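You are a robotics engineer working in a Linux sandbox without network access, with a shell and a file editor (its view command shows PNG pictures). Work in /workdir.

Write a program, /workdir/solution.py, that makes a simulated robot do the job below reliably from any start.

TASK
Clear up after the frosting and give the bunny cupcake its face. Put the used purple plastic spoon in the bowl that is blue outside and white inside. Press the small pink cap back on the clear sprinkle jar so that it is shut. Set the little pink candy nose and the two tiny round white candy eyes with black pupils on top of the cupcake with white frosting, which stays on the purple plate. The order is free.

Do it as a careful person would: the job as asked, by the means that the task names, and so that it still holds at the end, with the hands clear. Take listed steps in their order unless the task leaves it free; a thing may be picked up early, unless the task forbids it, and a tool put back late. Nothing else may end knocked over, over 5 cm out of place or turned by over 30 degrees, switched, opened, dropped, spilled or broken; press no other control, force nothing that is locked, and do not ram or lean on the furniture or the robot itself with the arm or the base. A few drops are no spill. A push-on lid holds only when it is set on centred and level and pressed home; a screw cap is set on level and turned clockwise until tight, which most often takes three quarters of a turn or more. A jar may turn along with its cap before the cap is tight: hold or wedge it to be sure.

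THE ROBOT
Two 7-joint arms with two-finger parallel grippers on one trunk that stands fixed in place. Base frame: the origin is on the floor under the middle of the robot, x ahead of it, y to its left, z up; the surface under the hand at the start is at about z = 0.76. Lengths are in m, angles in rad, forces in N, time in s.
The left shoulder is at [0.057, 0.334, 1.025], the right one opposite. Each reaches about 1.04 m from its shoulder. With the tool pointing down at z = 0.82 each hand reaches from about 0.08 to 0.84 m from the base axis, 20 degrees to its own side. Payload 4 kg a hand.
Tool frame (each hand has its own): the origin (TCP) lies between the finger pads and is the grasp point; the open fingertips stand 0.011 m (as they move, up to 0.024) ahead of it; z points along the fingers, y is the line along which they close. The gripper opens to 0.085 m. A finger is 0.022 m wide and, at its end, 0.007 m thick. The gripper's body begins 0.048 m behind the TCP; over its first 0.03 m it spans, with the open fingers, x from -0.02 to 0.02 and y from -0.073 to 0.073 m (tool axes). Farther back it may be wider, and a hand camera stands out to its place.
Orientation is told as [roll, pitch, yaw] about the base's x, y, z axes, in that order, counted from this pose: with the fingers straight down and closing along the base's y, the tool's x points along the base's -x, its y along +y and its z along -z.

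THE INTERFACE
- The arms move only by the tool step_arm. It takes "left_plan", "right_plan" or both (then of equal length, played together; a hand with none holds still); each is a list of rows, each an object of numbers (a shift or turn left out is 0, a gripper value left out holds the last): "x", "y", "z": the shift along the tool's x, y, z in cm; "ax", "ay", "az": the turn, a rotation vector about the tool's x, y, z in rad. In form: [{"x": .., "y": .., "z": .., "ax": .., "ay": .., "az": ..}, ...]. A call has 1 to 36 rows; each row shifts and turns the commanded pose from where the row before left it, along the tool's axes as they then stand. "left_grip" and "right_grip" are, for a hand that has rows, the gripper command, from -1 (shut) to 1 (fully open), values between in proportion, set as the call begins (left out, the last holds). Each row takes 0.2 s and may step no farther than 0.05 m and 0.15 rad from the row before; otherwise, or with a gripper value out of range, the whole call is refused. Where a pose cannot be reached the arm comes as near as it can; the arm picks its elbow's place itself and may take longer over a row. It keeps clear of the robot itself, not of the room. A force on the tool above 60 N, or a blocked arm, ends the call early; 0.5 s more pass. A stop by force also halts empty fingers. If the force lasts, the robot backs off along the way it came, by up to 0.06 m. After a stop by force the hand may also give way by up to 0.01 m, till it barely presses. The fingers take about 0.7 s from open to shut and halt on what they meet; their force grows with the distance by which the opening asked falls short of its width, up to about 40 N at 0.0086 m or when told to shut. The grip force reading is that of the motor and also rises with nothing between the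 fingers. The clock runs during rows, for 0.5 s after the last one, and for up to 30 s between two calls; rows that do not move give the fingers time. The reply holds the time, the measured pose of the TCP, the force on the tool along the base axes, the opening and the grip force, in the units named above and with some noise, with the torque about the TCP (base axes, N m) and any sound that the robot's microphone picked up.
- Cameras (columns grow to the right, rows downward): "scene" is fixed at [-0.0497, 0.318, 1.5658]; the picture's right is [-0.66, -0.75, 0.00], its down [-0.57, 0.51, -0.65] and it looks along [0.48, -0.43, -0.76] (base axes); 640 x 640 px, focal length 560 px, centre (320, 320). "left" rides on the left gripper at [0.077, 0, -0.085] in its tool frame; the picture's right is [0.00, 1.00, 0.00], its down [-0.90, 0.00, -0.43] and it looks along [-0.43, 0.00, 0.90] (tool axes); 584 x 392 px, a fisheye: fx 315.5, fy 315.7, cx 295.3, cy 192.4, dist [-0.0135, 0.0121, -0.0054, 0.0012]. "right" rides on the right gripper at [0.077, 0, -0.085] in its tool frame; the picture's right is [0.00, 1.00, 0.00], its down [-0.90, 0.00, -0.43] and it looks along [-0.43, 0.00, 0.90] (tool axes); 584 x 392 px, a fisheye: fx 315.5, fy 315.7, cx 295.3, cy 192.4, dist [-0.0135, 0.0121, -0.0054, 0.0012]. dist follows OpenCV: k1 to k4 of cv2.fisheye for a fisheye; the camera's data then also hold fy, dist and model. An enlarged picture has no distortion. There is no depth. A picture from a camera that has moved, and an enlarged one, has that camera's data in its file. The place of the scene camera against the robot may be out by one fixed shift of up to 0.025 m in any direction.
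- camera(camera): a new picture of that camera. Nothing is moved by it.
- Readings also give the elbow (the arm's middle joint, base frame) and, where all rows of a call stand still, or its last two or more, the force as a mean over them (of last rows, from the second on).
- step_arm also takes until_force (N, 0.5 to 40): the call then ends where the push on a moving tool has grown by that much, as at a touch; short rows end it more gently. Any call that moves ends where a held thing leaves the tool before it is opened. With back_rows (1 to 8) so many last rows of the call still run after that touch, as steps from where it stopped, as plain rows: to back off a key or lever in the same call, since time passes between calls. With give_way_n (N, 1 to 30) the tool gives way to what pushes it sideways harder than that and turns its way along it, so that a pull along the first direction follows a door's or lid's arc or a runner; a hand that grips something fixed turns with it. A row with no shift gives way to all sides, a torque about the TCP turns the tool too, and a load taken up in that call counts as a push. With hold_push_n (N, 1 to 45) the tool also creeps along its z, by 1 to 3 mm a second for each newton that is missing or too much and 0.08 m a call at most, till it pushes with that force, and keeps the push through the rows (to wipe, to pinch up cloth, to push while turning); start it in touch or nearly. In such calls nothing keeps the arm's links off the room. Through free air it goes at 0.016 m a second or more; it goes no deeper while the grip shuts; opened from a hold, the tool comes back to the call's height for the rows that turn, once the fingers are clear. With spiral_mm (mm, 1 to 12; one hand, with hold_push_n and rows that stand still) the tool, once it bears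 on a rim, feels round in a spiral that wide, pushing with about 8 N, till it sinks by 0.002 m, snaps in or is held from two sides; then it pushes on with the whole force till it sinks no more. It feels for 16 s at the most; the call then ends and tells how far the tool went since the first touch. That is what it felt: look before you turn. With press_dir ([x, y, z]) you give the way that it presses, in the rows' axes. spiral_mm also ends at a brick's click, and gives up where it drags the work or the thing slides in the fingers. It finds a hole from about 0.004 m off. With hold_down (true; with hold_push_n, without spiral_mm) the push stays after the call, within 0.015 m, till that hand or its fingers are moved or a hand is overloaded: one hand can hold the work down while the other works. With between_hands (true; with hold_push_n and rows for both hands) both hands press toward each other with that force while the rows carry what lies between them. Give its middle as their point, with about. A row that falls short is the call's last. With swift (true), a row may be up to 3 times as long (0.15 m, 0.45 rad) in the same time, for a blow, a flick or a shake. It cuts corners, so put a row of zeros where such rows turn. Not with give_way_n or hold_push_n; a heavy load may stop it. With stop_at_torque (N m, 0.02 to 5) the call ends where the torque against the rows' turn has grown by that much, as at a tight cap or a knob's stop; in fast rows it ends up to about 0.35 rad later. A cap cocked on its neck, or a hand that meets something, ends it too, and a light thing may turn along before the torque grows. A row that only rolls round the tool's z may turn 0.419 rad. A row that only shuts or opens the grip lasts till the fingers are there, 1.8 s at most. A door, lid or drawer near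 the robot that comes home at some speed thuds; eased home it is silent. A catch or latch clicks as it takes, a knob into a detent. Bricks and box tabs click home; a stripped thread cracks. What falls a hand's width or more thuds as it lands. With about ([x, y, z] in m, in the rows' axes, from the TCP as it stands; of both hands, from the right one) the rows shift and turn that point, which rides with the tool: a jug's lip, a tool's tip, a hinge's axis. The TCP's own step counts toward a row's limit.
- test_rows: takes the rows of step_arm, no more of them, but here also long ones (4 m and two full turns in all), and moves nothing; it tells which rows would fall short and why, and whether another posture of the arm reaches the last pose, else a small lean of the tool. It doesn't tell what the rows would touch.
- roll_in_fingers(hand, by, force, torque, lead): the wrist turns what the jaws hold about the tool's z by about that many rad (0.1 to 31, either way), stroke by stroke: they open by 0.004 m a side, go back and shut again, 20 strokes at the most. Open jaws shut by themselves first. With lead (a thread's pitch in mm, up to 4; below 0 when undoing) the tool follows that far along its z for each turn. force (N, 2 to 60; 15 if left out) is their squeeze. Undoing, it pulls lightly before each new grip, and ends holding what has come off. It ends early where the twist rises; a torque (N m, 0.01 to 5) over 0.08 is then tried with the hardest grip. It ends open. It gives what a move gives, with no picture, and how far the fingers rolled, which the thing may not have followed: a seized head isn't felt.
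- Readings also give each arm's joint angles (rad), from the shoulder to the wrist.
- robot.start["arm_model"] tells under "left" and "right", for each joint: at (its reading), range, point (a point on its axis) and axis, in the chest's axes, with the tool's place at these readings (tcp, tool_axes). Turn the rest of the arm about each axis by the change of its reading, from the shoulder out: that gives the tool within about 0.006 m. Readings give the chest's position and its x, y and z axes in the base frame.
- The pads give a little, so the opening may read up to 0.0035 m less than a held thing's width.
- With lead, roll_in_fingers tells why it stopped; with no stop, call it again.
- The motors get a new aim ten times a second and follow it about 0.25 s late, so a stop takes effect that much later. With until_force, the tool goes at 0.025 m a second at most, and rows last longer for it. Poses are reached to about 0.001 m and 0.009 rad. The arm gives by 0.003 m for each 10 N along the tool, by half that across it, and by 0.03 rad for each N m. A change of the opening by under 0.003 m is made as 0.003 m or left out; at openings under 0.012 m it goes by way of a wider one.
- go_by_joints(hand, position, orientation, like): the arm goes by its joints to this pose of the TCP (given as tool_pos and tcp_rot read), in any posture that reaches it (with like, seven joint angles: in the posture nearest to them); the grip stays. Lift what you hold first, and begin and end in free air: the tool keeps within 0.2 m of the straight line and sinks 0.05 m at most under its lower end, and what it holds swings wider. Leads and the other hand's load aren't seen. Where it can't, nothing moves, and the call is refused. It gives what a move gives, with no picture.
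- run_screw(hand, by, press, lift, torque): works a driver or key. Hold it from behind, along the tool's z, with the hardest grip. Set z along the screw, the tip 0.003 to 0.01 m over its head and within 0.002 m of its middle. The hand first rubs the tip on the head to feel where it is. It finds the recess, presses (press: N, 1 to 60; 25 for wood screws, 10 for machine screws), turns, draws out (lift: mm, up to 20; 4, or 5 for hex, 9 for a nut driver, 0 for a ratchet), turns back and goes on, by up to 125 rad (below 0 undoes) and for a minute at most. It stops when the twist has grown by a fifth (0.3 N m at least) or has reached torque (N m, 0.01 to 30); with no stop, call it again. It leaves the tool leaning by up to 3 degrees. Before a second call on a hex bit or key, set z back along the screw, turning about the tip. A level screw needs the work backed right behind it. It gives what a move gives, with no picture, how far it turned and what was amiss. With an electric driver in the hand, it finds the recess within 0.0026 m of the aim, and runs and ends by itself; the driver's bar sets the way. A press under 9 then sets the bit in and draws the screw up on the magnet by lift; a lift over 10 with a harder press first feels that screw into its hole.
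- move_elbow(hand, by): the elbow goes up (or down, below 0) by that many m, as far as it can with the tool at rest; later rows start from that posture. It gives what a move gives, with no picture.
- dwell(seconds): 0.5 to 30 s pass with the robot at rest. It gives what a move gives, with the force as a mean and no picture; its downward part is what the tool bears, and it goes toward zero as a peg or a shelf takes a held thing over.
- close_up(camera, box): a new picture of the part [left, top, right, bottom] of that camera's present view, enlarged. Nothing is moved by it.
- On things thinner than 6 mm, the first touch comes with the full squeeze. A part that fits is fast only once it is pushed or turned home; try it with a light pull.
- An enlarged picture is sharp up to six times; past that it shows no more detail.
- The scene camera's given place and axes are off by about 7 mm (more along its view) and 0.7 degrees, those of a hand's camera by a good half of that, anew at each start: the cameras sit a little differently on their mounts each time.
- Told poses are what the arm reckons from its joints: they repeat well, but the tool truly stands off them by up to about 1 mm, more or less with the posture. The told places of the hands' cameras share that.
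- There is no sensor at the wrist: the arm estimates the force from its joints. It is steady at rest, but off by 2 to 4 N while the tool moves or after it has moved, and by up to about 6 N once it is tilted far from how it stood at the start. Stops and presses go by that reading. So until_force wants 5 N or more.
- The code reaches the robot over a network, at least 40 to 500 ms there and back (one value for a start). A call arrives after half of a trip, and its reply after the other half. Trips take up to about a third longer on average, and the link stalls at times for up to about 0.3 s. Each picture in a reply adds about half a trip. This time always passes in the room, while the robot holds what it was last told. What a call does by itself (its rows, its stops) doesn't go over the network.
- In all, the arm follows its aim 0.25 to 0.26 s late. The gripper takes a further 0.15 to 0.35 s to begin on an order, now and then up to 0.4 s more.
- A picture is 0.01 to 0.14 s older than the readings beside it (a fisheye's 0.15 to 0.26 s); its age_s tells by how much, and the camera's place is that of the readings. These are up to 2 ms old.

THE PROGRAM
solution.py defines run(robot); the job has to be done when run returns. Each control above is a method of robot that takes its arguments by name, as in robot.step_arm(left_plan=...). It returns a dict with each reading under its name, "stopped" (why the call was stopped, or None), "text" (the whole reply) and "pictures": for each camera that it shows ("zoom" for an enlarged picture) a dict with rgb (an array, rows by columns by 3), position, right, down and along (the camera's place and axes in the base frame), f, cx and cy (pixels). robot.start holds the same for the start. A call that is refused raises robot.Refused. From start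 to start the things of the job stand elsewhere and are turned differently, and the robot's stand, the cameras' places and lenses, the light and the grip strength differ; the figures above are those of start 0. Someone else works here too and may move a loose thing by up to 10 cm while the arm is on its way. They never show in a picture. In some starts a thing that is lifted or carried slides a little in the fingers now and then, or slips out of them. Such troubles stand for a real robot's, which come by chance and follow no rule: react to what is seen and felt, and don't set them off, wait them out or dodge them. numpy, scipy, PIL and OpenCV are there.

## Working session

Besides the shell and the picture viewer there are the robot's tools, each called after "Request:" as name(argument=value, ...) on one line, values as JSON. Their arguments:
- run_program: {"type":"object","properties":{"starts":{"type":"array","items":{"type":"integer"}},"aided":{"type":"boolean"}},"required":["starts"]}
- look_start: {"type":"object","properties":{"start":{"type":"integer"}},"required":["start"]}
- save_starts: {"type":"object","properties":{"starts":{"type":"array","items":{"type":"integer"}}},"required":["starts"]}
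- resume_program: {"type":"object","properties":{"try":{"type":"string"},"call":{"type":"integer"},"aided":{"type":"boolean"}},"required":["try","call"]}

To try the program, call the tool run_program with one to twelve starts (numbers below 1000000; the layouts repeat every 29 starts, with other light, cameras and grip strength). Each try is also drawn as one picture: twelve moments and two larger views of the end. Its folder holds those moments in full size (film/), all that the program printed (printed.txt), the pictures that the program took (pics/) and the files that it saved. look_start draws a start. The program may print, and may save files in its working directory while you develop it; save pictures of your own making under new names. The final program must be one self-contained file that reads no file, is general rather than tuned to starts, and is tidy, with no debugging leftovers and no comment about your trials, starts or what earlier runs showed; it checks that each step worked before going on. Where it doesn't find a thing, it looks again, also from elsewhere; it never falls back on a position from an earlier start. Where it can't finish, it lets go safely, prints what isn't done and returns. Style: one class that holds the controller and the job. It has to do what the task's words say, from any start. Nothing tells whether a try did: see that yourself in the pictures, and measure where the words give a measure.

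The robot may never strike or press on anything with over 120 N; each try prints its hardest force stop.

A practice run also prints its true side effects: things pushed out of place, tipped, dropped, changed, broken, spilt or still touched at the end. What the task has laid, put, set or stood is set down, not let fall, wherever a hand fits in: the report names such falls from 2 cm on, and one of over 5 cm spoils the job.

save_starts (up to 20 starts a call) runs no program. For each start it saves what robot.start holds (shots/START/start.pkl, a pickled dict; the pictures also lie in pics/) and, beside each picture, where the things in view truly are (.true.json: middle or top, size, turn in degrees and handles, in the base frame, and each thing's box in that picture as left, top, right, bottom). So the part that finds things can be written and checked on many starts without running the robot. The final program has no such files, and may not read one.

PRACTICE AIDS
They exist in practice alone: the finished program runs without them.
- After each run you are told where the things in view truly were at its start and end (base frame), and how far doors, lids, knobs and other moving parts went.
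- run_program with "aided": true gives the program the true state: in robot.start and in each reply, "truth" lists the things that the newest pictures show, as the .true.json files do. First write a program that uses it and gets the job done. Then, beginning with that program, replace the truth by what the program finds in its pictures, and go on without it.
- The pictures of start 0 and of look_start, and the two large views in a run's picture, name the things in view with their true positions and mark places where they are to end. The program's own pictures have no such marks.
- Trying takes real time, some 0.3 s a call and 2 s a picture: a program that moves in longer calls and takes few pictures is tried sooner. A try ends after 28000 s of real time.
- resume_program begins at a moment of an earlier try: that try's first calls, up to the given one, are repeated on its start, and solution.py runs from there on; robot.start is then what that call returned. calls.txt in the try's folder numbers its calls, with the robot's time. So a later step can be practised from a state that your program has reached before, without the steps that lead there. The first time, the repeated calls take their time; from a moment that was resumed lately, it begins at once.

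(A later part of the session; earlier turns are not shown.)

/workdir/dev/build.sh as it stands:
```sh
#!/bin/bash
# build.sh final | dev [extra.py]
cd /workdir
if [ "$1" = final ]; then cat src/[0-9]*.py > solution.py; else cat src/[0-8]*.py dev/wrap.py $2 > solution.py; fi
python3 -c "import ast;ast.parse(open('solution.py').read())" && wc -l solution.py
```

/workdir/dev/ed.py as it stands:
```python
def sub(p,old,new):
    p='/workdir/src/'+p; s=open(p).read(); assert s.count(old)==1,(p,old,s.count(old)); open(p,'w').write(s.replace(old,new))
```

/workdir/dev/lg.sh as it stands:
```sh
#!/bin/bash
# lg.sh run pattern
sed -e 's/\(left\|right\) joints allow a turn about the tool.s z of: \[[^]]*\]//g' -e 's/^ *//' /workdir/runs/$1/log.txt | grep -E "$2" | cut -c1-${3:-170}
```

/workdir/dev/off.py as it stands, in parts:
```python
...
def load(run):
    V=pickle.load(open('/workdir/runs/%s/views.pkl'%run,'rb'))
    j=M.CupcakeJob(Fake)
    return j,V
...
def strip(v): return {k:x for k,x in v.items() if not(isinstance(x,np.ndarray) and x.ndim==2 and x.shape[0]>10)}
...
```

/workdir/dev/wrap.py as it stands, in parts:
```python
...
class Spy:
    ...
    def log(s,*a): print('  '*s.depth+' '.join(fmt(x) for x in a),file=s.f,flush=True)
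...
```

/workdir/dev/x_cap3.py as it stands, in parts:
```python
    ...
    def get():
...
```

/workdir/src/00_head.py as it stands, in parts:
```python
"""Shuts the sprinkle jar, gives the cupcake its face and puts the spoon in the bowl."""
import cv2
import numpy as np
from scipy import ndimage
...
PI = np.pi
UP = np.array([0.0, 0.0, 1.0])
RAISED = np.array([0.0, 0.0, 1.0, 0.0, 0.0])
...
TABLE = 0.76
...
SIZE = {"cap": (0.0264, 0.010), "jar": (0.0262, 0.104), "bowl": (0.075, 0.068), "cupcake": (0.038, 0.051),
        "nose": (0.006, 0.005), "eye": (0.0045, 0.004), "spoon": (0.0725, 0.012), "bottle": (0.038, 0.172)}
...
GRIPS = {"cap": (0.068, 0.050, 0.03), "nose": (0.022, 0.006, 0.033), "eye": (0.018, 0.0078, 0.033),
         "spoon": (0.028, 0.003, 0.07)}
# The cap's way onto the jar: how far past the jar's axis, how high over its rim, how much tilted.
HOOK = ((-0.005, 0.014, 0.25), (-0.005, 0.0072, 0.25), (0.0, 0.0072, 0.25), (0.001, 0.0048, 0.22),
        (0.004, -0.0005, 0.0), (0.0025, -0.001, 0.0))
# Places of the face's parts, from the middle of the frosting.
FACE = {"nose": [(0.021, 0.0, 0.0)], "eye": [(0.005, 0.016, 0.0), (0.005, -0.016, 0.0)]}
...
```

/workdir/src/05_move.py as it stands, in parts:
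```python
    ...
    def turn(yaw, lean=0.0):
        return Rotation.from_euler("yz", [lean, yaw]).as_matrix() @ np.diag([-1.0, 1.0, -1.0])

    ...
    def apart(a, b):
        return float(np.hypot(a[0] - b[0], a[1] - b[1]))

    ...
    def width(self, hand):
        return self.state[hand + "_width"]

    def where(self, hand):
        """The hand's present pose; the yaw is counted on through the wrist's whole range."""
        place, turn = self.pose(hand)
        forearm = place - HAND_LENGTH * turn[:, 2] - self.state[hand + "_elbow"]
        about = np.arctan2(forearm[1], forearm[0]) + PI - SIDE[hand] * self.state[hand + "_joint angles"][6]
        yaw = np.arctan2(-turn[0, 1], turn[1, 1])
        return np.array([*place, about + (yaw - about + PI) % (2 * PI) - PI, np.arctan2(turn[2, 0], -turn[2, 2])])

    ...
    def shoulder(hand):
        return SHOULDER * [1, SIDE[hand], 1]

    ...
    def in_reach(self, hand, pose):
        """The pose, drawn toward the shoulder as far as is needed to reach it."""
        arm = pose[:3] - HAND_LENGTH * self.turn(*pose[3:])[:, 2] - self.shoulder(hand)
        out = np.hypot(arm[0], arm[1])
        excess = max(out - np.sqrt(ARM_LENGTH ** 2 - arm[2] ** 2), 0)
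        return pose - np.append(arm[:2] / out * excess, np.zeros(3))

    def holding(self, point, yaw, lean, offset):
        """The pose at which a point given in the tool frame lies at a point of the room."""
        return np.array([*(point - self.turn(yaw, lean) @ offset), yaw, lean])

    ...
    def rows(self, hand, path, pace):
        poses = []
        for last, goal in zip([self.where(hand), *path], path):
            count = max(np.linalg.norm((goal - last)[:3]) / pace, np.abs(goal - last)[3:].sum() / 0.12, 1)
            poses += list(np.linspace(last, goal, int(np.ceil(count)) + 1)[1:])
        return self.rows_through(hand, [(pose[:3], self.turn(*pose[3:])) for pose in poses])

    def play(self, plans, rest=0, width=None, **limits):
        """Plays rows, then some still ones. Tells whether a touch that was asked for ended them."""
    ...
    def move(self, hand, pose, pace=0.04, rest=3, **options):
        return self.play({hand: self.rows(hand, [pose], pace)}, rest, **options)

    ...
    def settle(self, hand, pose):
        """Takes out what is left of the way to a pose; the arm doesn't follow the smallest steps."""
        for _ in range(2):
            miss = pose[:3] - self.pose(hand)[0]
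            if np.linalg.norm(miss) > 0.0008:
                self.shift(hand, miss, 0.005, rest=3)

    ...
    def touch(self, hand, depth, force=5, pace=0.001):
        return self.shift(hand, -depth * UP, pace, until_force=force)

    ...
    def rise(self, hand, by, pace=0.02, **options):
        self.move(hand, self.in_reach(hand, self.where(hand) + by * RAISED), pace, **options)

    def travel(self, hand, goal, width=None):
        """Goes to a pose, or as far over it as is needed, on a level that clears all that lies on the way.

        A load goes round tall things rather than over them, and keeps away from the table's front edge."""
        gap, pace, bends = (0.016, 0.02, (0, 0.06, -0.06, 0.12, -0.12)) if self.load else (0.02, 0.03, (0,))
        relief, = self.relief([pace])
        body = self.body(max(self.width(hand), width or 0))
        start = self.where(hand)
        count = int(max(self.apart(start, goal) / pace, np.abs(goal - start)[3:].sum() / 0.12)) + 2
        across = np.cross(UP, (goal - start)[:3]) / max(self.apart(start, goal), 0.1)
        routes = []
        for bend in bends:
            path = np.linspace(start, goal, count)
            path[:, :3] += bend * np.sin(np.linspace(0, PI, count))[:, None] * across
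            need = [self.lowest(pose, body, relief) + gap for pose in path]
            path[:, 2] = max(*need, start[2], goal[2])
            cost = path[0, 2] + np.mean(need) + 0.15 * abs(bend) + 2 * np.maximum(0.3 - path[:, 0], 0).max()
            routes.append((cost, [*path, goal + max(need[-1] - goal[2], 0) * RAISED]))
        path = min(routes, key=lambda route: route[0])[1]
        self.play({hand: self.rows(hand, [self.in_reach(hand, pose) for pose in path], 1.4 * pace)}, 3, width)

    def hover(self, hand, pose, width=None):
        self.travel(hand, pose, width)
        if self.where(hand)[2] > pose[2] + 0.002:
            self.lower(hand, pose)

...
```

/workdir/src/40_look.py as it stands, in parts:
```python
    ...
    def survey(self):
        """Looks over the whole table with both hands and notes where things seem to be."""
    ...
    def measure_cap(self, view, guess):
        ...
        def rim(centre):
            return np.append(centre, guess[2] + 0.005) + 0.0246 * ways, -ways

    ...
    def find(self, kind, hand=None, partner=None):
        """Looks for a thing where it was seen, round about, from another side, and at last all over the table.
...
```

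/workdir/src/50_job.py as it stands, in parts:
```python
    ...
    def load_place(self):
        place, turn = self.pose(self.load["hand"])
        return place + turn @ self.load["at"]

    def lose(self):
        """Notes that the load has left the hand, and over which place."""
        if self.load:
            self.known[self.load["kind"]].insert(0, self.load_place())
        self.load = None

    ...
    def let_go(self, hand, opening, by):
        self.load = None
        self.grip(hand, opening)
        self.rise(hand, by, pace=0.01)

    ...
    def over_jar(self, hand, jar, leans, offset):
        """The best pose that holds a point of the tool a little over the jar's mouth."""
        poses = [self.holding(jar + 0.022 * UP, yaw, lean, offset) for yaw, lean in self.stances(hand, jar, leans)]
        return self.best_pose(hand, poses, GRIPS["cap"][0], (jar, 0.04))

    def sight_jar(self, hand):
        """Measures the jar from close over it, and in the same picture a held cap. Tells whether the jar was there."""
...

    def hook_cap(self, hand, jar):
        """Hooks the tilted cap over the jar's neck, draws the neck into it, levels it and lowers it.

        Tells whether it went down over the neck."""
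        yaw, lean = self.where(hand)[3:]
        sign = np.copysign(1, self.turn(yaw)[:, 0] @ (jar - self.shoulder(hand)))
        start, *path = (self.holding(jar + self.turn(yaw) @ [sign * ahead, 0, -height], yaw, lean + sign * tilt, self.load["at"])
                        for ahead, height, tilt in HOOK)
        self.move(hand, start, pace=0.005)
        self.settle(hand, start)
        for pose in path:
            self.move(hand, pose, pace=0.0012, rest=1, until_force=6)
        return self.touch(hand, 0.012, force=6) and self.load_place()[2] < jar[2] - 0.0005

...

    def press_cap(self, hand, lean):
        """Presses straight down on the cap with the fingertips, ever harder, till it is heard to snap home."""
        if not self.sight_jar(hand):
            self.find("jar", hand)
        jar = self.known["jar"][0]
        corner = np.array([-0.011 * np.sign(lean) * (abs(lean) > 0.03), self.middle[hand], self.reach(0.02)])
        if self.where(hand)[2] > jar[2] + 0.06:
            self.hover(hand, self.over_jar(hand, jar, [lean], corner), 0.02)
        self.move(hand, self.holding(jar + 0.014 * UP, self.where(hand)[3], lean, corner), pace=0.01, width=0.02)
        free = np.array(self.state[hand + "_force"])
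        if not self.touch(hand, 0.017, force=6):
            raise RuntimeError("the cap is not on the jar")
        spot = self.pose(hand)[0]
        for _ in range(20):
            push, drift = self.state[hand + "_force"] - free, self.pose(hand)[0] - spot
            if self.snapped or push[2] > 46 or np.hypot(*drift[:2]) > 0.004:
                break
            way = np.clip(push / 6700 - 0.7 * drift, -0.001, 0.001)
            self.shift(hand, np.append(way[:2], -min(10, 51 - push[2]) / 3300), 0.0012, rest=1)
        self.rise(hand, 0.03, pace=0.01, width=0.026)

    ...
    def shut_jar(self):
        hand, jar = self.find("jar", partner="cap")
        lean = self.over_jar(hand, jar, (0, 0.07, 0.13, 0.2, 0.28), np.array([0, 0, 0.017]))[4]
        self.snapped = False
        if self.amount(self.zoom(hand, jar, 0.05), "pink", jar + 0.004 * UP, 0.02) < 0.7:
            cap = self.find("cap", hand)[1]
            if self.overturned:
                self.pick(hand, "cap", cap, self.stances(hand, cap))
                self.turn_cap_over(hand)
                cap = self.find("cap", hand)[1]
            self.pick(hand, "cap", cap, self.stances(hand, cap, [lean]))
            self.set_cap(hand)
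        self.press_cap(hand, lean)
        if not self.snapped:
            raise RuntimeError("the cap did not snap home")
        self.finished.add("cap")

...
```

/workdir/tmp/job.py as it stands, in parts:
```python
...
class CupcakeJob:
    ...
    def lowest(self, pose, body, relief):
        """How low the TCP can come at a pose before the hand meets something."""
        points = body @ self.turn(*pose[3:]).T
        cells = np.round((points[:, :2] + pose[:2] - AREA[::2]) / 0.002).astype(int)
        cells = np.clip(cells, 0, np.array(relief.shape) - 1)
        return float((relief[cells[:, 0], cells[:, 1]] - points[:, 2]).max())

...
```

Request:
run_program(starts=[39,13], aided=true)

```text
start 39: the program ran to its end; ended at 75 s after 42 calls; force stops 0; side effects: sprinkle jar/cap is still touched; picture: runs/023_start39/film.png
truly, at the start (base frame, m): plastic spoon middle [0.337, -0.48, 0.766], turned 8.0 degrees; cereal bowl middle [0.391, -0.308, 0.794], turned -71.0 degrees; sprinkle jar middle [0.615, 0.179, 0.812], turned -54.0 degrees; frosted cupcake middle [0.302, -0.042, 0.789]; jar cap middle [0.38, 0.24, 0.765], turned 90.0 degrees; sugar bunny ear middle [0.342, -0.1, 0.765], turned 114.0 degrees; sugar bunny ear middle [0.354, -0.073, 0.765], turned 98.0 degrees; golden syrup bottle flip lid middle [0.57, 0.5, 0.931], turned to -0.0 degrees (shut 0.0, open 150.0); liquorice whisker middle [0.278, -0.104, 0.764], turned 150.0 degrees; plastic plate middle [0.3, -0.061, 0.77], turned 93.0 degrees; plastic spoon middle [0.36, 0.414, 0.766], turned -174.0 degrees; liquorice whisker middle [0.266, -0.079, 0.764], turned 120.0 degrees; liquorice whisker middle [0.245, -0.055, 0.764], turned 90.0 degrees; plastic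 plate middle [0.645, -0.201, 0.77], turned 86.0 degrees; sugar bunny ear middle [0.648, -0.239, 0.765], turned -100.0 degrees; turntable platter middle [0.615, -0.43, 0.823], turned to 0.0 degrees (shut 0.0, open 360.0)
truly, at the end (base frame, m): plastic spoon middle [0.337, -0.48, 0.766], turned 8.0 degrees; cereal bowl middle [0.391, -0.308, 0.794], turned -71.0 degrees; sprinkle jar middle [0.615, 0.179, 0.812], turned -54.0 degrees; candy nose middle [0.6, 0.094, 0.762], turned -16.0 degrees; frosted cupcake middle [0.302, -0.042, 0.789]; candy eye middle [0.702, 0.131, 0.762], turned 82.0 degrees; candy eye middle [0.533, 0.096, 0.762], turned -95.0 degrees; jar cap middle [0.615, 0.178, 0.866], turned 90.0 degrees; sponge middle [0.685, -0.016, 0.776]; frosting tub middle [0.85, 0.2, 0.806], turned 90.0 degrees; ramekin middle [0.675, 0.445, 0.783], turned 90.0 degrees; tub lid middle [0.87, 0.33, 0.764], turned 90.0 degrees; golden syrup bottle middle [0.57, 0.5, 0.843], turned 110.0 degrees; turntable platter middle [0.615, -0.43, 0.823], turned to 0.0 degrees (shut 0.0, open 360.0); sugar bunny ear middle [0.678, -0.159, 0.765], turned 130.0 degrees; plastic spoon middle [0.36, 0.414, 0.766], turned -174.0 degrees
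truly, parts that move: golden syrup bottle flip lid turns from 0 (shut) to 150 (open) degrees: -0 at the start, -0 to -0 on the way, -0 at the end; turntable platter turns from 0 (shut) to 360 (open) degrees: 0 at the start, 0 to 0 on the way, 0 at the end
CRASH UnboundLocalError: cannot access local variable 'last' where it is not associated with a value

start 13: the program ran to its end; ended at 503 s after 264 calls; force stops 0; side effects: sprinkle jar/cap is still touched; picture: runs/023_start13/film.png
truly, at the start (base frame, m): plastic spoon middle [0.317, -0.291, 0.766], turned 163.0 degrees; cereal bowl middle [0.519, -0.25, 0.794], turned 90.0 degrees; sprinkle jar middle [0.742, 0.074, 0.812], turned 91.0 degrees; candy nose middle [0.564, -0.085, 0.762], turned 53.0 degrees; frosted cupcake middle [0.356, -0.081, 0.789]; candy eye middle [0.633, 0.169, 0.762], turned -8.0 degrees; candy eye middle [0.64, 0.194, 0.762], turned -97.0 degrees; sugar bunny ear middle [0.396, -0.139, 0.765], turned 114.0 degrees; sugar bunny ear middle [0.408, -0.112, 0.765], turned 98.0 degrees; liquorice whisker middle [0.332, -0.143, 0.764], turned 150.0 degrees; golden syrup bottle flip lid middle [0.57, 0.4, 0.931], turned to -0.0 degrees (shut 0.0, open 150.0); jar cap middle [0.38, 0.14, 0.765], turned 90.0 degrees; plastic plate middle [0.354, -0.1, 0.77], turned 93.0 degrees; liquorice whisker middle [0.32, -0.118, 0.764], turned 120.0 degrees; liquorice whisker middle [0.299, -0.094, 0.764], turned 90.0 degrees; golden syrup bottle middle [0.57, 0.4, 0.843], turned 110.0 degrees
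truly, at the end (base frame, m): plastic spoon middle [0.317, -0.291, 0.766], turned 163.0 degrees; cereal bowl middle [0.519, -0.25, 0.794], turned 90.0 degrees; sprinkle jar middle [0.756, 0.048, 0.812], turned 82.0 degrees; candy nose middle [0.564, -0.085, 0.762], turned 53.0 degrees; frosted cupcake middle [0.356, -0.081, 0.789]; candy eye middle [0.633, 0.169, 0.762], turned -8.0 degrees; candy eye middle [0.64, 0.194, 0.762], turned -97.0 degrees; jar cap middle [0.749, 0.051, 0.886], turned 144.0 degrees; frosting tub middle [0.85, 0.1, 0.806], turned 90.0 degrees; sponge middle [0.739, -0.055, 0.776]; tub lid middle [0.87, 0.23, 0.764], turned 90.0 degrees; sugar bunny ear middle [0.732, -0.198, 0.765], turned 130.0 degrees; sugar bunny ear middle [0.739, -0.235, 0.765], turned 82.0 degrees; plastic plate middle [0.699, -0.24, 0.77], turned 86.0 degrees; ramekin middle [0.675, 0.345, 0.783], turned 90.0 degrees; turntable platter middle [0.615, -0.53, 0.823], turned to 0.0 degrees (shut 0.0, open 360.0)
truly, parts that move: golden syrup bottle flip lid turns from 0 (shut) to 150 (open) degrees: -0 at the start, -0 to -0 on the way, -0 at the end; turntable platter turns from 0 (shut) to 360 (open) degrees: 0 at the start, 0 to 0 on the way, 0 at the end
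```

```bash
cd /workdir/dev; cut -c1-200 ../runs/023_start39/cap.txt ../runs/023_start13/cap.txt;  ./lg.sh 023_start39 "^#3[6-9]|^#4|^< meas" 150 | tail -12
```

```text
direct 0.8607 [0.615, 0.178, 0.866] 12
d 2 drag 2.5 z0 0.8637 F 0.7 true 0.869 0 depths 2.3 2.3 0.6 0.3 end 0.8684 cap [0.743, 0.071, 0.869] 5 jar [0.743, 0.072, 0.813] 2 no False
   regrip 4
d 1 drag 2.5 z0 0.8639 F 1.6 true 0.869 0 depths 0.4 1.3 0.2 -0.1 end 0.8688 cap [0.746, 0.069, 0.869] 1 jar [0.745, 0.07, 0.812] 0 no False
d 3 drag 2.5 z0 0.8639 F 0.9 true 0.869 1 depths 3.0 2.8 0.4 -0.1 end 0.8688 cap [0.747, 0.067, 0.869] 1 jar [0.746, 0.069, 0.812] 0 no False
d 2 drag 1 z0 0.8636 F 1.0 true 0.869 1 depths 2.3 2.4 0.5 0.1 end 0.8685 cap [0.749, 0.064, 0.869] 1 jar [0.749, 0.064, 0.812] 0 no False
d 2 drag 2.5 z0 0.8637 F 0.3 true 0.869 1 depths 1.1 2.6 1.4 3.8 end 0.8646 cap [0.751, 0.061, 0.865] 1 jar [0.751, 0.061, 0.812] 0 no False
d 1 drag 2.5 z0 0.8635 F 0.7 true 0.869 1 depths 0.7 0.7 0.4 0.1 end 0.8676 cap [0.747, 0.06, 0.869] 4 jar [0.745, 0.064, 0.812] 0 no False
   regrip 4
d 3 drag 2.5 z0 0.8626 F 0.6 true 0.869 5 depths 3.4 3.6 3.1 5.3 end 0.8623 cap [0.749, 0.059, 0.863] 2 jar [0.747, 0.061, 0.813] 2 SEATED False
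direct 0.857 [0.746, 0.063, 0.863] 1
d 2 drag 1 z0 0.8626 F 0.9 true 0.863 1 depths 1.7 2.5 2.2 5.0 end 0.8617 cap [0.748, 0.061, 0.863] 1 jar [0.747, 0.061, 0.812] 1 SEATED False
d 2 drag 2.5 z0 0.8632 F 1.0 true 0.869 1 depths 1.7 2.5 1.9 4.7 end 0.8621 cap [0.75, 0.056, 0.863] 1 jar [0.749, 0.057, 0.812] 0 SEATED False
d 1 drag 2.5 z0 0.8633 F 0.5 true 0.869 1 depths 0.5 1.0 0.8 0.1 end 0.8686 cap [0.754, 0.052, 0.869] 1 jar [0.75, 0.055, 0.812] 0 no False
d 4 drag 2.5 z0 0.8632 F 2.3 true 0.869 2 depths 4.2 3.9 4.2 6.1 end 0.8622 cap [0.755, 0.049, 0.863] 2 jar [0.754, 0.051, 0.813] 2 SEATED False
d 2 drag 1 z0 0.8632 F -0.9 true 0.869 2 depths 1.9 2.3 2.5 5.0 end 0.8618 cap [0.755, 0.048, 0.863] 2 jar [0.754, 0.048, 0.812] 1 SEATED False
< measure [0.3792 0.2404 0.7650] ERR[cap] mm [-0.8  0.4] z 0.765 tilt 0 cpu0.2
< measure_cap [0.3790 0.2406 0.7650] ERR[cap] mm [-1.   0.6] z 0.765 tilt 0 cpu0.1
< measure [0.3790 0.2406 0.7650] ERR[cap] mm [-1.   0.6] z 0.765 tilt 0 cpu0.2
#36 l t63.1 n6 [0.3795 0.2406 0.7947] F [-1.1, -0.3, -1.2] w 0.0536 g17.5
#37 VIEW 17
< measure_cap [0.3785 0.2410 0.7793] ERR[cap] mm [-0.5  1. ] z 0.779 tilt 0 cpu0.1
#38 l t69.5 n27 [0.6145 0.1784 0.9025] F [-0.3, -0.3, -0.1] w 0.0536 g18.0
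#39 VIEW 18
< measure_jar [0.6142 0.1792 0.8640] ERR[jar] mm [-0.8  0.2] z 0.812 tilt 0 cpu0.1
< measure_cap [0.6137 0.1787 0.8871] ERR[cap] mm [-1.3  0.7] z 0.887 tilt 0 cpu0.1
#40 l t71.8 n6 [0.6139 0.1793 0.8886] F [-0.6, 0.0, 1.2] w 0.0536 g17.3
#41 l t74.7 n16 [0.6147 0.1783 0.8811] F [-1.9, -0.5, 1.3] w 0.0536 g17.8 stopped in row 12 (left hand): the force on the tool changed by as much as w
```

```bash
cd /workdir/dev; cat > t_yaw.py <<'EOF'
import pickle,sys,re,numpy as np
for run in sys.argv[1:]:
    V=pickle.load(open('/workdir/runs/%s/views.pkl'%run,'rb'))['views']
    L=[l.strip() for l in open('/workdir/runs/%s/log.txt'%run)]
    print(run)
    last=None
    for i,l in enumerate(L):
        m=re.search(r'VIEW (\d+)',l)
        if m: last=int(m.group(1))
        if l.startswith('< measure_jar') and V[last]['load']:
            T={t['name']:t for t in V[last]['truth']}
            if 'jar cap' not in T or 'sprinkle jar' not in T: continue
            c,j=T['jar cap'],T['sprinkle jar']
            zs=[]
            for k in L[i+1:]:
                if k.startswith(('< measure_jar','> put_back','> press','> let_go')): break
                m=re.match(r'#\d+ \w t\S+ n\d+ \[(\S+) (\S+) (\S+)\].* g(\S+)',k)
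                if m and float(m.group(3))<0.92: zs.append((float(m.group(3)),float(m.group(4))))
            if zs: print('  rel %4d  cap %4d tilt %d jar %4d  zmin %.4f g %.1f'%((c['yaw']-j['yaw'])%360,c['yaw'],c['tilt'],j['yaw'],*min(zs)), 'OK' if min(zs)[0]<0.8795 else '')
EOF
python3 t_yaw.py 023_start13 022_start39 021_start39 020_start13 020_start39 019_start13 019_start30 018_start13 018_start30
```

```text
023_start13
  rel   43  cap  134 tilt 0 jar   91  zmin 0.8855 g 18.2 
  rel   45  cap  134 tilt 0 jar   89  zmin 0.8856 g 19.1 
  rel   45  cap  134 tilt 1 jar   89  zmin 0.8856 g 19.7 
  rel   46  cap  134 tilt 1 jar   88  zmin 0.8853 g 19.4 
  rel   46  cap  134 tilt 1 jar   88  zmin 0.8814 g 19.0 
  rel   49  cap  134 tilt 1 jar   85  zmin 0.8844 g 18.9 
  rel   57  cap  142 tilt 0 jar   85  zmin 0.8791 g 17.3 OK
  rel   58  cap  144 tilt 2 jar   86  zmin 0.8785 g 16.7 OK
  rel   59  cap  144 tilt 2 jar   85  zmin 0.8789 g 17.2 OK
  rel   60  cap  144 tilt 1 jar   84  zmin 0.8851 g 17.2 
  rel   60  cap  144 tilt 2 jar   84  zmin 0.8789 g 16.9 OK
  rel   60  cap  144 tilt 2 jar   84  zmin 0.8786 g 17.0 OK
022_start39
  rel  136  cap   82 tilt 0 jar  -54  zmin 0.8835 g 15.8 
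  rel  137  cap   82 tilt 3 jar  -55  zmin 0.8799 g 17.7 
  rel  135  cap   77 tilt 11 jar  -58  zmin 0.8797 g 17.3 
  rel  134  cap   77 tilt 12 jar  -57  zmin 0.8801 g 17.6 
021_start39
  rel   43  cap  -13 tilt 0 jar  -56  zmin 0.8842 g 17.8 
  rel   43  cap  -13 tilt 0 jar  -56  zmin 0.8838 g 18.2 
  rel   37  cap  -18 tilt 0 jar  -55  zmin 0.8777 g 16.5 OK
020_start13
  rel  112  cap -157 tilt 0 jar   91  zmin 0.8792 g 18.6 OK
  rel  112  cap -157 tilt 0 jar   91  zmin 0.8791 g 18.7 OK
  rel  114  cap -157 tilt 1 jar   89  zmin 0.8790 g 18.3 OK
  rel  115  cap -158 tilt 1 jar   87  zmin 0.8791 g 18.5 OK
  rel  116  cap -158 tilt 1 jar   86  zmin 0.8790 g 18.9 OK
  rel  117  cap -158 tilt 0 jar   85  zmin 0.8786 g 18.5 OK
  rel  119  cap -159 tilt 0 jar   82  zmin 0.8786 g 18.0 OK
  rel  119  cap -159 tilt 0 jar   82  zmin 0.8788 g 18.7 OK
  rel  121  cap -159 tilt 0 jar   80  zmin 0.9027 g 17.9 
  rel  121  cap -159 tilt 0 jar   80  zmin 0.8779 g 20.2 OK
020_start39
  rel  144  cap   90 tilt 0 jar  -54  zmin 0.8805 g 15.9 
019_start13
  rel   44  cap  135 tilt 0 jar   91  zmin 0.8832 g 19.3 
  rel   42  cap  128 tilt 1 jar   86  zmin 0.8855 g 18.9 
  rel   43  cap  128 tilt 1 jar   85  zmin 0.8850 g 19.6 
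  rel   43  cap  128 tilt 3 jar   85  zmin 0.8839 g 19.3 
  rel   43  cap  128 tilt 3 jar   85  zmin 0.8851 g 19.3 
  rel   42  cap  128 tilt 1 jar   86  zmin 0.8850 g 18.9 
  rel   41  cap  128 tilt 2 jar   87  zmin 0.8824 g 18.9 
  rel   40  cap  128 tilt 1 jar   88  zmin 0.8826 g 19.2 
  rel   39  cap  128 tilt 1 jar   89  zmin 0.8787 g 18.9 OK
  rel   67  cap  156 tilt 1 jar   89  zmin 0.8782 g 18.7 OK
019_start30
  rel  160  cap   90 tilt 0 jar  -70  zmin 0.8781 g 20.0 OK
  rel  159  cap   90 tilt 1 jar  -69  zmin 0.8782 g 20.2 OK
  rel  157  cap   89 tilt 1 jar  -68  zmin 0.8781 g 19.7 OK
  rel  156  cap   89 tilt 1 jar  -67  zmin 0.8781 g 20.4 OK
  rel  157  cap   90 tilt 0 jar  -67  zmin 0.8780 g 20.0 OK
  rel  155  cap   90 tilt 0 jar  -65  zmin 0.8780 g 19.6 OK
  rel  154  cap   90 tilt 0 jar  -64  zmin 0.8779 g 20.4 OK
  rel  152  cap   89 tilt 0 jar  -63  zmin 0.8781 g 20.6 OK
  rel  149  cap   89 tilt 0 jar  -60  zmin 0.8779 g 20.1 OK
  rel  150  cap   90 tilt 1 jar  -60  zmin 0.8781 g 19.6 OK
018_start13
  rel  112  cap -157 tilt 0 jar   91  zmin 0.8794 g 18.4 OK
  rel  112  cap -157 tilt 0 jar   91  zmin 0.8820 g 18.8 
  rel  115  cap -155 tilt 0 jar   90  zmin 0.8788 g 19.1 OK
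  rel  116  cap -155 tilt 1 jar   89  zmin 0.8787 g 18.1 OK
  rel  116  cap -155 tilt 0 jar   89  zmin 0.8840 g 18.1 
  rel  119  cap -153 tilt 0 jar   88  zmin 0.8788 g 17.3 OK
  rel  119  cap -154 tilt 0 jar   87  zmin 0.8789 g 17.8 OK
  rel  120  cap -154 tilt 1 jar   86  zmin 0.8790 g 17.8 OK
  rel  119  cap -155 tilt 1 jar   86  zmin 0.8831 g 19.7 
  rel  123  cap -159 tilt 0 jar   78  zmin 0.8830 g 18.6 
  rel  118  cap -162 tilt 0 jar   80  zmin 0.8785 g 20.3 OK
  rel  118  cap -163 tilt 1 jar   79  zmin 0.8802 g 20.1 
018_start30
  rel  161  cap   91 tilt 0 jar  -70  zmin 0.8776 g 20.4 OK
  rel  159  cap   90 tilt 0 jar  -69  zmin 0.8776 g 19.9 OK
  rel  159  cap   90 tilt 1 jar  -69  zmin 0.8779 g 20.5 OK
  rel  159  cap   90 tilt 1 jar  -69  zmin 0.8846 g 20.4 
  rel  159  cap   90 tilt 0 jar  -69  zmin 0.8775 g 20.9 OK
  rel  159  cap   90 tilt 0 jar  -69  zmin 0.8840 g 20.5 
  rel  159  cap   91 tilt 0 jar  -68  zmin 0.8830 g 20.8 
  rel  157  cap   91 tilt 0 jar  -66  zmin 0.8778 g 20.4 OK
  rel  156  cap   91 tilt 1 jar  -65  zmin 0.8815 g 20.3 
  rel  161  cap   92 tilt 0 jar  -69  zmin 0.8840 g 20.6 
  rel  157  cap   92 tilt 1 jar  -65  zmin 0.8755 g 20.0 OK
  rel  156  cap   95 tilt 0 jar  -61  zmin 0.8803 g 19.0 
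```

```bash
cd /workdir/dev
python3 - <<'EOF'
from ed import sub
sub('00_head.py','''# The cap's way onto the jar: how far past the jar's axis, how high over its rim, how much tilted.
HOOK = ((-0.005, 0.014, 0.25), (-0.005, 0.0072, 0.25), (0.0, 0.0072, 0.25), (0.001, 0.0048, 0.22),
        (0.004, -0.0005, 0.0), (0.0025, -0.001, 0.0))
''','''NECK = 0.0245  # radius of the jar's neck and of the cap's inside
# The way of the cap's low lip: how far past the neck's wall, how deep under the rim, and how much the cap is tilted.
HOOK = ((-0.0035, -0.003, 0.25), (-0.0035, 0.0035, 0.25), (0.0015, 0.0035, 0.25), (0.004, 0.0035, 0.03), (0.0035, 0.0065, 0.0))
''')
sub('00_head.py','''import cv2
''','''import itertools

import cv2
''')
sub('00_head.py','''        self.snapped = False
''','''        self.twists = itertools.cycle((0.0, 0.26, 0.13, -0.13))
        self.snapped = False
''')
sub('40_look.py','+ 0.0246 * ways','+ NECK * ways')
s=open('/workdir/src/50_job.py').read()
a=s.index('    def hook_cap'); b=s.index('    def press_cap')
s=s[:a]+'''    def hook_cap(self, hand, yaw, lean):
        """Hooks the tilted cap over the jar's neck, draws the neck into it, levels it and lowers it.

        Returns how high its middle then is over the rim."""
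        jar = self.known["jar"][0]
        sign = np.copysign(1, self.turn(yaw)[:, 0] @ (jar - self.shoulder(hand)))
        way = sign * self.turn(yaw)[:, 0]
        lip = self.load["at"] - (NECK * way + SIZE["cap"][1] / 2 * UP) @ self.turn(yaw, lean)
        start, *path = (self.holding(jar + (past - NECK) * way - depth * UP, yaw, lean + sign * tilt, lip) for past, depth, tilt in HOOK)
        self.move(hand, start, pace=0.005)
        self.settle(hand, start)
        for pose in path:
            if self.move(hand, pose, pace=0.0012, rest=2, until_force=6):
                break
        if not self.touch(hand, 0.012, force=6):
            raise RuntimeError("the cap did not meet the jar")
        return self.load_place()[2] - jar[2]

    def set_cap(self, hand):
        """Sets the cap on the neck. It is a close fit, so where it stays on the rim it is turned a little and tried again."""
        for _ in range(3):
            above = self.over_jar(hand, self.known["jar"][0], [self.load["home"][4]], self.load["at"])
            self.hover(hand, above)
            if self.sight_jar(hand):
                break
            self.find("jar", hand)
        else:
            raise RuntimeError("the jar's place could not be measured")
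        for _ in range(3):
            height = self.hook_cap(hand, above[3] + next(self.twists), above[4])
            if height < -0.0005:
                self.lose()
                return self.let_go(hand, GRIPS["cap"][0], 0.027)
            self.rise(hand, 0.008, pace=0.004, rest=0)
            self.move(hand, self.holding(self.known["jar"][0] + 0.022 * UP, self.where(hand)[3], above[4], self.load["at"]), pace=0.005)
            if height < 0.003 or not self.sight_jar(hand):  # a cap that came partly down is askew in the fingers
                break
        raise RuntimeError("the cap did not go over the jar's neck")

'''+s[b:]
open('/workdir/src/50_job.py','w').write(s)
EOF
cat > t_moved.py <<'EOF'
import pickle,sys,glob,numpy as np
for d in sorted(glob.glob('/workdir/runs/0*_start*')):
    try: D=pickle.load(open(d+'/views.pkl','rb'))
    except Exception: continue
    V=D['views'] if isinstance(D,dict) else D
    last={}
    for i,v in enumerate(V):
        for t in v.get('truth') or []:
            n=t['name']
            if n in('cereal bowl','sprinkle jar','frosted cupcake','jar cap','candy nose') or n=='plastic spoon' and t['centre'][1]<0.1:
                c=np.array(t['centre'])
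                if n in last and np.linalg.norm((c-last[n][0])[:2])>0.02 and abs(c[2]-last[n][0][2])<0.002: print(d[14:],n,last[n][0],'->',c,last[n][1],'|',v.get('tag'))
                last[n]=(c,v.get('tag'))
EOF
python3 t_moved.py | cut -c1-220
```

```text
013_start29 candy nose [0.575 0.167 0.762] -> [0.617 0.127 0.762] add_candy/find/measure | add_candy/pick/measure
015_start9 candy nose [0.65  0.084 0.762] -> [0.73  0.061 0.762] add_candy/find/measure | add_candy/pick/measure
016_start30 candy nose [0.593 0.152 0.762] -> [0.618 0.074 0.762] add_candy/find/measure | add_candy/pick/measure
017_start13 candy nose [ 0.564 -0.085  0.762] -> [ 0.642 -0.052  0.762] find/measure | pick/measure
021_start39 candy nose [0.6   0.094 0.762] -> [0.573 0.155 0.762] add_candy/find/measure | add_candy/pick/measure
```

```bash
cd /workdir/dev; python3 - <<'EOF'
s=open('/workdir/src/05_move.py').read()
a=s.index('    def travel'); b=s.index('    def hover')
s=s[:a]+'''    def travel(self, hand, goal, width=None):
        """Goes to a pose, or as far over it as is needed, clear of all that lies on the way.

        An empty hand keeps to one level. A load is carried low, rather round tall things than over them,
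        and away from the table's front edge."""
        pace, slope, bends = (0.02, 0.02, (0, 0.06, -0.06, 0.12, -0.12)) if self.load else (0.03, 0, (0,))
        relief = np.maximum(self.relief([pace])[0], TABLE + 0.01)
        body = self.body(max(self.width(hand), width or 0))
        start = self.where(hand)
        steps = np.arange(int(max(self.apart(start, goal) / pace, np.abs(goal - start)[3:].sum() / 0.12)) + 2)
        across = np.cross(UP, (goal - start)[:3]) / max(self.apart(start, goal), 0.1)
        end = goal + max(self.lowest(goal, body, relief) + 0.02 - goal[2], 0) * RAISED
        routes = []
        for bend in bends:
            path = np.linspace(start, goal, len(steps))
            path[:, :3] += bend * np.sin(PI * steps / steps[-1])[:, None] * across
            need = np.array([self.lowest(pose, body, relief) + 0.02 for pose in path])
            need[[0, -1]] = max(need[0], start[2]), end[2]
            path[:, 2] = (need - slope * np.maximum(np.abs(steps - steps[:, None]) - 1, 0)).max(1)
            cost = path[:, 2].mean() + 0.1 * abs(bend) + 2 * np.maximum(0.3 - path[:, 0], 0).max()
            routes.append((cost, [*path, end]))
        path = min(routes, key=lambda route: route[0])[1]
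        self.play({hand: self.rows(hand, [self.in_reach(hand, pose) for pose in path], 1.5 * pace)}, 3, width)

'''+s[b:]
open('/workdir/src/05_move.py','w').write(s)
EOF
cat > x_res.py <<'EOF'

def MAIN(job):
    job.survey(); job.finished.add('cap'); job.known['nose'].insert(0,np.array(LOST)); job.run()
EOF
./lg.sh 016_start39 "^#(8[5-9]|9[0-9]) |^!!" 160; ./build.sh dev
```

```text
!! RuntimeError the cap is not between the fingers
!! RuntimeError the cap is not between the fingers
!! RuntimeError the cap is not between the fingers
!! RuntimeError the cap is not between the fingers
!! RuntimeError the cap is not between the fingers
!! RuntimeError the cap is not between the fingers
!! RuntimeError the cap is not between the fingers
!! RuntimeError the cap is not between the fingers
!! RuntimeError the cap is not between the fingers
!! RuntimeError the cap is not between the fingers
#85 l t149.2 n15 [0.5995 0.0930 0.8684] F [1.0, 1.0, 0.0] w 0.0231 g0.0
#86 l t152.6 n14 [0.5996 0.0933 0.8165] F [-1.0, 0.1, 1.6] w 0.0231 g0.1
#87 VIEW 36
#88 l t154.3 n5 [0.5987 0.0938 0.7956] F [0.1, 0.4, 1.6] w 0.0231 g0.0
#89 l t155.7 n4 [0.5995 0.0935 0.7916] F [0.1, -0.6, 2.4] w 0.0231 g0.0
#90 l t158.5 n14 [0.5999 0.0938 0.7845] F [0.4, -0.1, 2.0] w 0.0151 g0.8 stopped in row 11 (left hand): the force on the tool changed by as much as was asked; t
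#91 l t160.2 n4 [0.5998 0.0938 0.7845] F [0.3, -0.1, 1.6] w 0.0117 g15.9
#92 l t162.8 n10 [0.5996 0.0935 0.8172] F [-0.2, 1.0, 0.3] w 0.0117 g16.0
#93 VIEW 37
#94 l t168.4 n26 [0.2587 -0.0479 0.8711] F [-0.4, 0.4, -0.1] w 0.0047 g0.1 heard: thud stopped in row 25 (left hand): the held thing left the tool; the commande
!! RuntimeError stopped in row 25 (left hand): the held thing left the tool; the commanded pose is now the measured one
!! RuntimeError stopped in row 25 (left hand): the held thing left the tool; the commanded pose is now the measured one
!! RuntimeError stopped in row 25 (left hand): the held thing left the tool; the commanded pose is now the measured one
!! RuntimeError stopped in row 25 (left hand): the held thing left the tool; the commanded pose is now the measured one
#95 l t169.9 n4 [0.2586 -0.0481 0.8711] F [-0.6, 0.1, 0.1] w 0.0127 g0.0
#96 l t171.9 n7 [0.2585 -0.0478 0.9049] F [-1.1, -0.3, -0.7] w 0.0127 g0.1
#97 l t177.7 n26 [0.3595 0.4800 1.0407] F [0.4, 0.7, 0.5] w 0.0127 g0.1
#98 r t183.1 n24 [0.2586 -0.0428 0.8693] F [-1.5, -0.2, 2.4] w 0.0853 g0.1
#99 VIEW 38
!! RuntimeError the nose was not found
!! RuntimeError the nose was not found
!! RuntimeError the nose was not found
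!! RuntimeError the nose was not found
!! ValueError Expected input of shape (3,) or (P, 3), got (2, 2).
!! ValueError Expected input of shape (3,) or (P, 3), got (2, 2).
1323 solution.py
```

Request:
run_program(starts=[39,4,13,8], aided=true)

```text
start 39: the program ran to its end; ended at 289 s after 154 calls; force stops 0; side effects: none; picture: runs/024_start39/film.png
truly, at the start (base frame, m): plastic spoon middle [0.337, -0.48, 0.766], turned 8.0 degrees; cereal bowl middle [0.391, -0.308, 0.794], turned -71.0 degrees; sprinkle jar middle [0.615, 0.179, 0.812], turned -54.0 degrees; frosted cupcake middle [0.302, -0.042, 0.789]; jar cap middle [0.38, 0.24, 0.765], turned 90.0 degrees; sugar bunny ear middle [0.342, -0.1, 0.765], turned 114.0 degrees; sugar bunny ear middle [0.354, -0.073, 0.765], turned 98.0 degrees; golden syrup bottle flip lid middle [0.57, 0.5, 0.931], turned to -0.0 degrees (shut 0.0, open 150.0); liquorice whisker middle [0.278, -0.104, 0.764], turned 150.0 degrees; plastic plate middle [0.3, -0.061, 0.77], turned 93.0 degrees; plastic spoon middle [0.36, 0.414, 0.766], turned -174.0 degrees; liquorice whisker middle [0.266, -0.079, 0.764], turned 120.0 degrees; liquorice whisker middle [0.245, -0.055, 0.764], turned 90.0 degrees; plastic plate middle [0.645, -0.201, 0.77], turned 86.0 degrees; sugar bunny ear middle [0.648, -0.239, 0.765], turned -100.0 degrees; turntable platter middle [0.615, -0.43, 0.823], turned to 0.0 degrees (shut 0.0, open 360.0)
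truly, at the end (base frame, m): plastic spoon middle [0.389, -0.335, 0.807], turned 89.0 degrees; cereal bowl middle [0.391, -0.308, 0.794], turned -71.0 degrees; sprinkle jar middle [0.616, 0.175, 0.812], turned -55.0 degrees; candy nose middle [0.326, -0.043, 0.811], turned -17.0 degrees; frosted cupcake middle [0.302, -0.042, 0.789]; candy eye middle [0.307, -0.026, 0.812], turned 49.0 degrees; candy eye middle [0.306, -0.06, 0.813], turned -142.0 degrees; golden syrup bottle flip lid middle [0.57, 0.5, 0.931], turned to -0.0 degrees (shut 0.0, open 150.0); plastic spoon middle [0.36, 0.414, 0.766], turned -174.0 degrees; plain cupcake in a blue case middle [0.34, 0.654, 0.801]; golden syrup bottle middle [0.57, 0.5, 0.843], turned 110.0 degrees; turntable platter middle [0.615, -0.43, 0.823], turned to 0.0 degrees (shut 0.0, open 360.0); cooling rack middle [0.45, 0.69, 0.769], turned 180.0 degrees; plain cupcake in a yellow case middle [0.56, 0.651, 0.802]; plain cupcake in a pink case middle [0.45, 0.73, 0.801]; cake turntable middle [0.615, -0.43, 0.786], turned 90.0 degrees
truly, parts that move: golden syrup bottle flip lid turns from 0 (shut) to 150 (open) degrees: -0 at the start, -0 to -0 on the way, -0 at the end; turntable platter turns from 0 (shut) to 360 (open) degrees: 0 at the start, 0 to 0 on the way, 0 at the end

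start 4: the program ran to its end; ended at 361 s after 161 calls; force stops 0; side effects: none; picture: runs/024_start4/film.png
truly, at the start (base frame, m): plastic spoon middle [0.353, -0.277, 0.766], turned -125.0 degrees; cereal bowl middle [0.544, -0.2, 0.794], turned 90.0 degrees; sprinkle jar middle [0.648, 0.265, 0.812], turned -85.0 degrees; candy nose middle [0.614, 0.208, 0.762], turned 2.0 degrees; frosted cupcake middle [0.381, -0.031, 0.789]; candy eye middle [0.576, 0.244, 0.762], turned -142.0 degrees; candy eye middle [0.657, 0.119, 0.762], turned -160.0 degrees; jar cap middle [0.38, 0.19, 0.765], turned 90.0 degrees; golden syrup bottle flip lid middle [0.57, 0.45, 0.931], turned to -0.0 degrees (shut 0.0, open 150.0); sugar bunny ear middle [0.421, -0.089, 0.765], turned 114.0 degrees; sugar bunny ear middle [0.433, -0.062, 0.765], turned 98.0 degrees; liquorice whisker middle [0.357, -0.093, 0.764], turned 150.0 degrees; plastic plate middle [0.379, -0.05, 0.77], turned 93.0 degrees; liquorice whisker middle [0.345, -0.068, 0.764], turned 120.0 degrees; golden syrup bottle middle [0.57, 0.45, 0.843], turned 110.0 degrees; plastic spoon middle [0.439, 0.425, 0.766], turned -174.0 degrees
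truly, at the end (base frame, m): plastic spoon middle [0.56, -0.177, 0.806], turned -125.0 degrees; cereal bowl middle [0.544, -0.2, 0.794], turned 90.0 degrees; sprinkle jar middle [0.649, 0.261, 0.812], turned -86.0 degrees; candy nose middle [0.403, -0.032, 0.811], turned 9.0 degrees; frosted cupcake middle [0.381, -0.031, 0.789]; candy eye middle [0.388, -0.015, 0.812], turned -153.0 degrees; candy eye middle [0.387, -0.05, 0.813], turned 131.0 degrees; plain cupcake in a blue case middle [0.34, 0.604, 0.801]; plastic spoon middle [0.439, 0.425, 0.766], turned -174.0 degrees; golden syrup bottle middle [0.57, 0.45, 0.843], turned 110.0 degrees; cooling rack middle [0.45, 0.64, 0.769], turned 180.0 degrees; turntable platter middle [0.615, -0.48, 0.823], turned to 0.0 degrees (shut 0.0, open 360.0); jar cap middle [0.649, 0.261, 0.861], turned 90.0 degrees; ramekin middle [0.675, 0.395, 0.783], turned 90.0 degrees
truly, parts that move: golden syrup bottle flip lid turns from 0 (shut) to 150 (open) degrees: -0 at the start, -0 to -0 on the way, -0 at the end; turntable platter turns from 0 (shut) to 360 (open) degrees: 0 at the start, 0 to 0 on the way, 0 at the end

start 13: the program ran to its end; ended at 489 s after 214 calls; force stops 0; side effects: none; picture: runs/024_start13/film.png
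truly, at the start (base frame, m): plastic spoon middle [0.317, -0.291, 0.766], turned 163.0 degrees; cereal bowl middle [0.519, -0.25, 0.794], turned 90.0 degrees; sprinkle jar middle [0.742, 0.074, 0.812], turned 91.0 degrees; candy nose middle [0.564, -0.085, 0.762], turned 53.0 degrees; frosted cupcake middle [0.356, -0.081, 0.789]; candy eye middle [0.633, 0.169, 0.762], turned -8.0 degrees; candy eye middle [0.64, 0.194, 0.762], turned -97.0 degrees; sugar bunny ear middle [0.396, -0.139, 0.765], turned 114.0 degrees; sugar bunny ear middle [0.408, -0.112, 0.765], turned 98.0 degrees; liquorice whisker middle [0.332, -0.143, 0.764], turned 150.0 degrees; golden syrup bottle flip lid middle [0.57, 0.4, 0.931], turned to -0.0 degrees (shut 0.0, open 150.0); jar cap middle [0.38, 0.14, 0.765], turned 90.0 degrees; plastic plate middle [0.354, -0.1, 0.77], turned 93.0 degrees; liquorice whisker middle [0.32, -0.118, 0.764], turned 120.0 degrees; liquorice whisker middle [0.299, -0.094, 0.764], turned 90.0 degrees; golden syrup bottle middle [0.57, 0.4, 0.843], turned 110.0 degrees
truly, at the end (base frame, m): plastic spoon middle [0.546, -0.256, 0.807], turned 167.0 degrees; cereal bowl middle [0.519, -0.25, 0.794], turned 90.0 degrees; sprinkle jar middle [0.75, 0.071, 0.812], turned 87.0 degrees; candy nose middle [0.379, -0.08, 0.811], turned 56.0 degrees; frosted cupcake middle [0.356, -0.081, 0.789]; candy eye middle [0.362, -0.067, 0.812], turned -115.0 degrees; candy eye middle [0.36, -0.098, 0.813], turned 175.0 degrees; plain cupcake in a pink case middle [0.449, 0.63, 0.801]; plastic spoon middle [0.414, 0.375, 0.766], turned -174.0 degrees; cooling rack middle [0.45, 0.59, 0.769], turned -180.0 degrees; turntable platter middle [0.615, -0.53, 0.823],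 turned to 0.0 degrees (shut 0.0, open 360.0); cake turntable middle [0.615, -0.53, 0.786], turned 90.0 degrees; liquorice whisker middle [0.332, -0.143, 0.764], turned 150.0 degrees; sugar bunny ear middle [0.396, -0.139, 0.765], turned 114.0 degrees
truly, parts that move: golden syrup bottle flip lid turns from 0 (shut) to 150 (open) degrees: -0 at the start, -0 to -0 on the way, -0 at the end; turntable platter turns from 0 (shut) to 360 (open) degrees: 0 at the start, 0 to 0 on the way, 0 at the end
At the cap: the cap did not go over the jar's neck
At the cap: the cap is not on the jar

start 8: the program ran to its end; ended at 372 s after 193 calls; force stops 0; side effects: none; picture: runs/024_start8/film.png
truly, at the start (base frame, m): plastic spoon middle [0.43, -0.424, 0.766], turned 28.0 degrees; cereal bowl middle [0.515, -0.208, 0.794], turned 90.0 degrees; sprinkle jar middle [0.544, 0.303, 0.812], turned 164.0 degrees; candy nose middle [0.514, 0.147, 0.762], turned -91.0 degrees; frosted cupcake middle [0.352, -0.039, 0.789]; candy eye middle [0.678, 0.131, 0.762], turned 98.0 degrees; candy eye middle [0.487, 0.199, 0.762], turned 87.0 degrees; golden syrup bottle flip lid middle [0.62, 0.4, 0.931], turned to -0.0 degrees (shut 0.0, open 150.0); jar cap middle [0.43, 0.14, 0.765], turned 90.0 degrees; plastic plate middle [0.35, -0.058, 0.77], turned 93.0 degrees; sugar bunny ear middle [0.392, -0.097, 0.765], turned 114.0 degrees; liquorice whisker middle [0.328, -0.101, 0.764], turned 150.0 degrees; sugar bunny ear middle [0.404, -0.07, 0.765], turned 98.0 degrees; liquorice whisker middle [0.316, -0.076, 0.764], turned 120.0 degrees; golden syrup bottle middle [0.62, 0.4, 0.843], turned 110.0 degrees; plastic spoon middle [0.41, 0.417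, 0.766], turned -174.0 degrees
truly, at the end (base frame, m): plastic spoon middle [0.52, -0.234, 0.808], turned 100.0 degrees; cereal bowl middle [0.515, -0.208, 0.794], turned 90.0 degrees; sprinkle jar middle [0.537, 0.296, 0.812], turned 163.0 degrees; candy nose middle [0.374, -0.039, 0.811], turned -92.0 degrees; frosted cupcake middle [0.352, -0.039, 0.789]; candy eye middle [0.359, -0.024, 0.812], turned 71.0 degrees; candy eye middle [0.357, -0.054, 0.812], turned 113.0 degrees; plain cupcake in a blue case middle [0.39, 0.554, 0.801]; plastic spoon middle [0.41, 0.417, 0.766], turned -174.0 degrees; jar cap middle [0.537, 0.296, 0.861], turned 108.0 degrees; plain cupcake in a pink case middle [0.5, 0.63, 0.801]; cooling rack middle [0.5, 0.59, 0.769], turned 180.0 degrees; golden syrup bottle middle [0.62, 0.4, 0.843], turned 110.0 degrees; plain cupcake in a yellow case middle [0.61, 0.551, 0.802]; turntable platter middle [0.665, -0.53, 0.823], turned to 0.0 degrees (shut 0.0, open 360.0); cake turntable middle [0.665, -0.53, 0.786], turned 90.0 degrees
truly, parts that move: golden syrup bottle flip lid turns from 0 (shut) to 150 (open) degrees: -0 at the start, -0 to -0 on the way, -0 at the end; turntable platter turns from 0 (shut) to 360 (open) degrees: 0 at the start, 0 to 0 on the way, 0 at the end
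At the cap: the cap did not meet the jar
At the spoon: the spoon is not between the fingers
```

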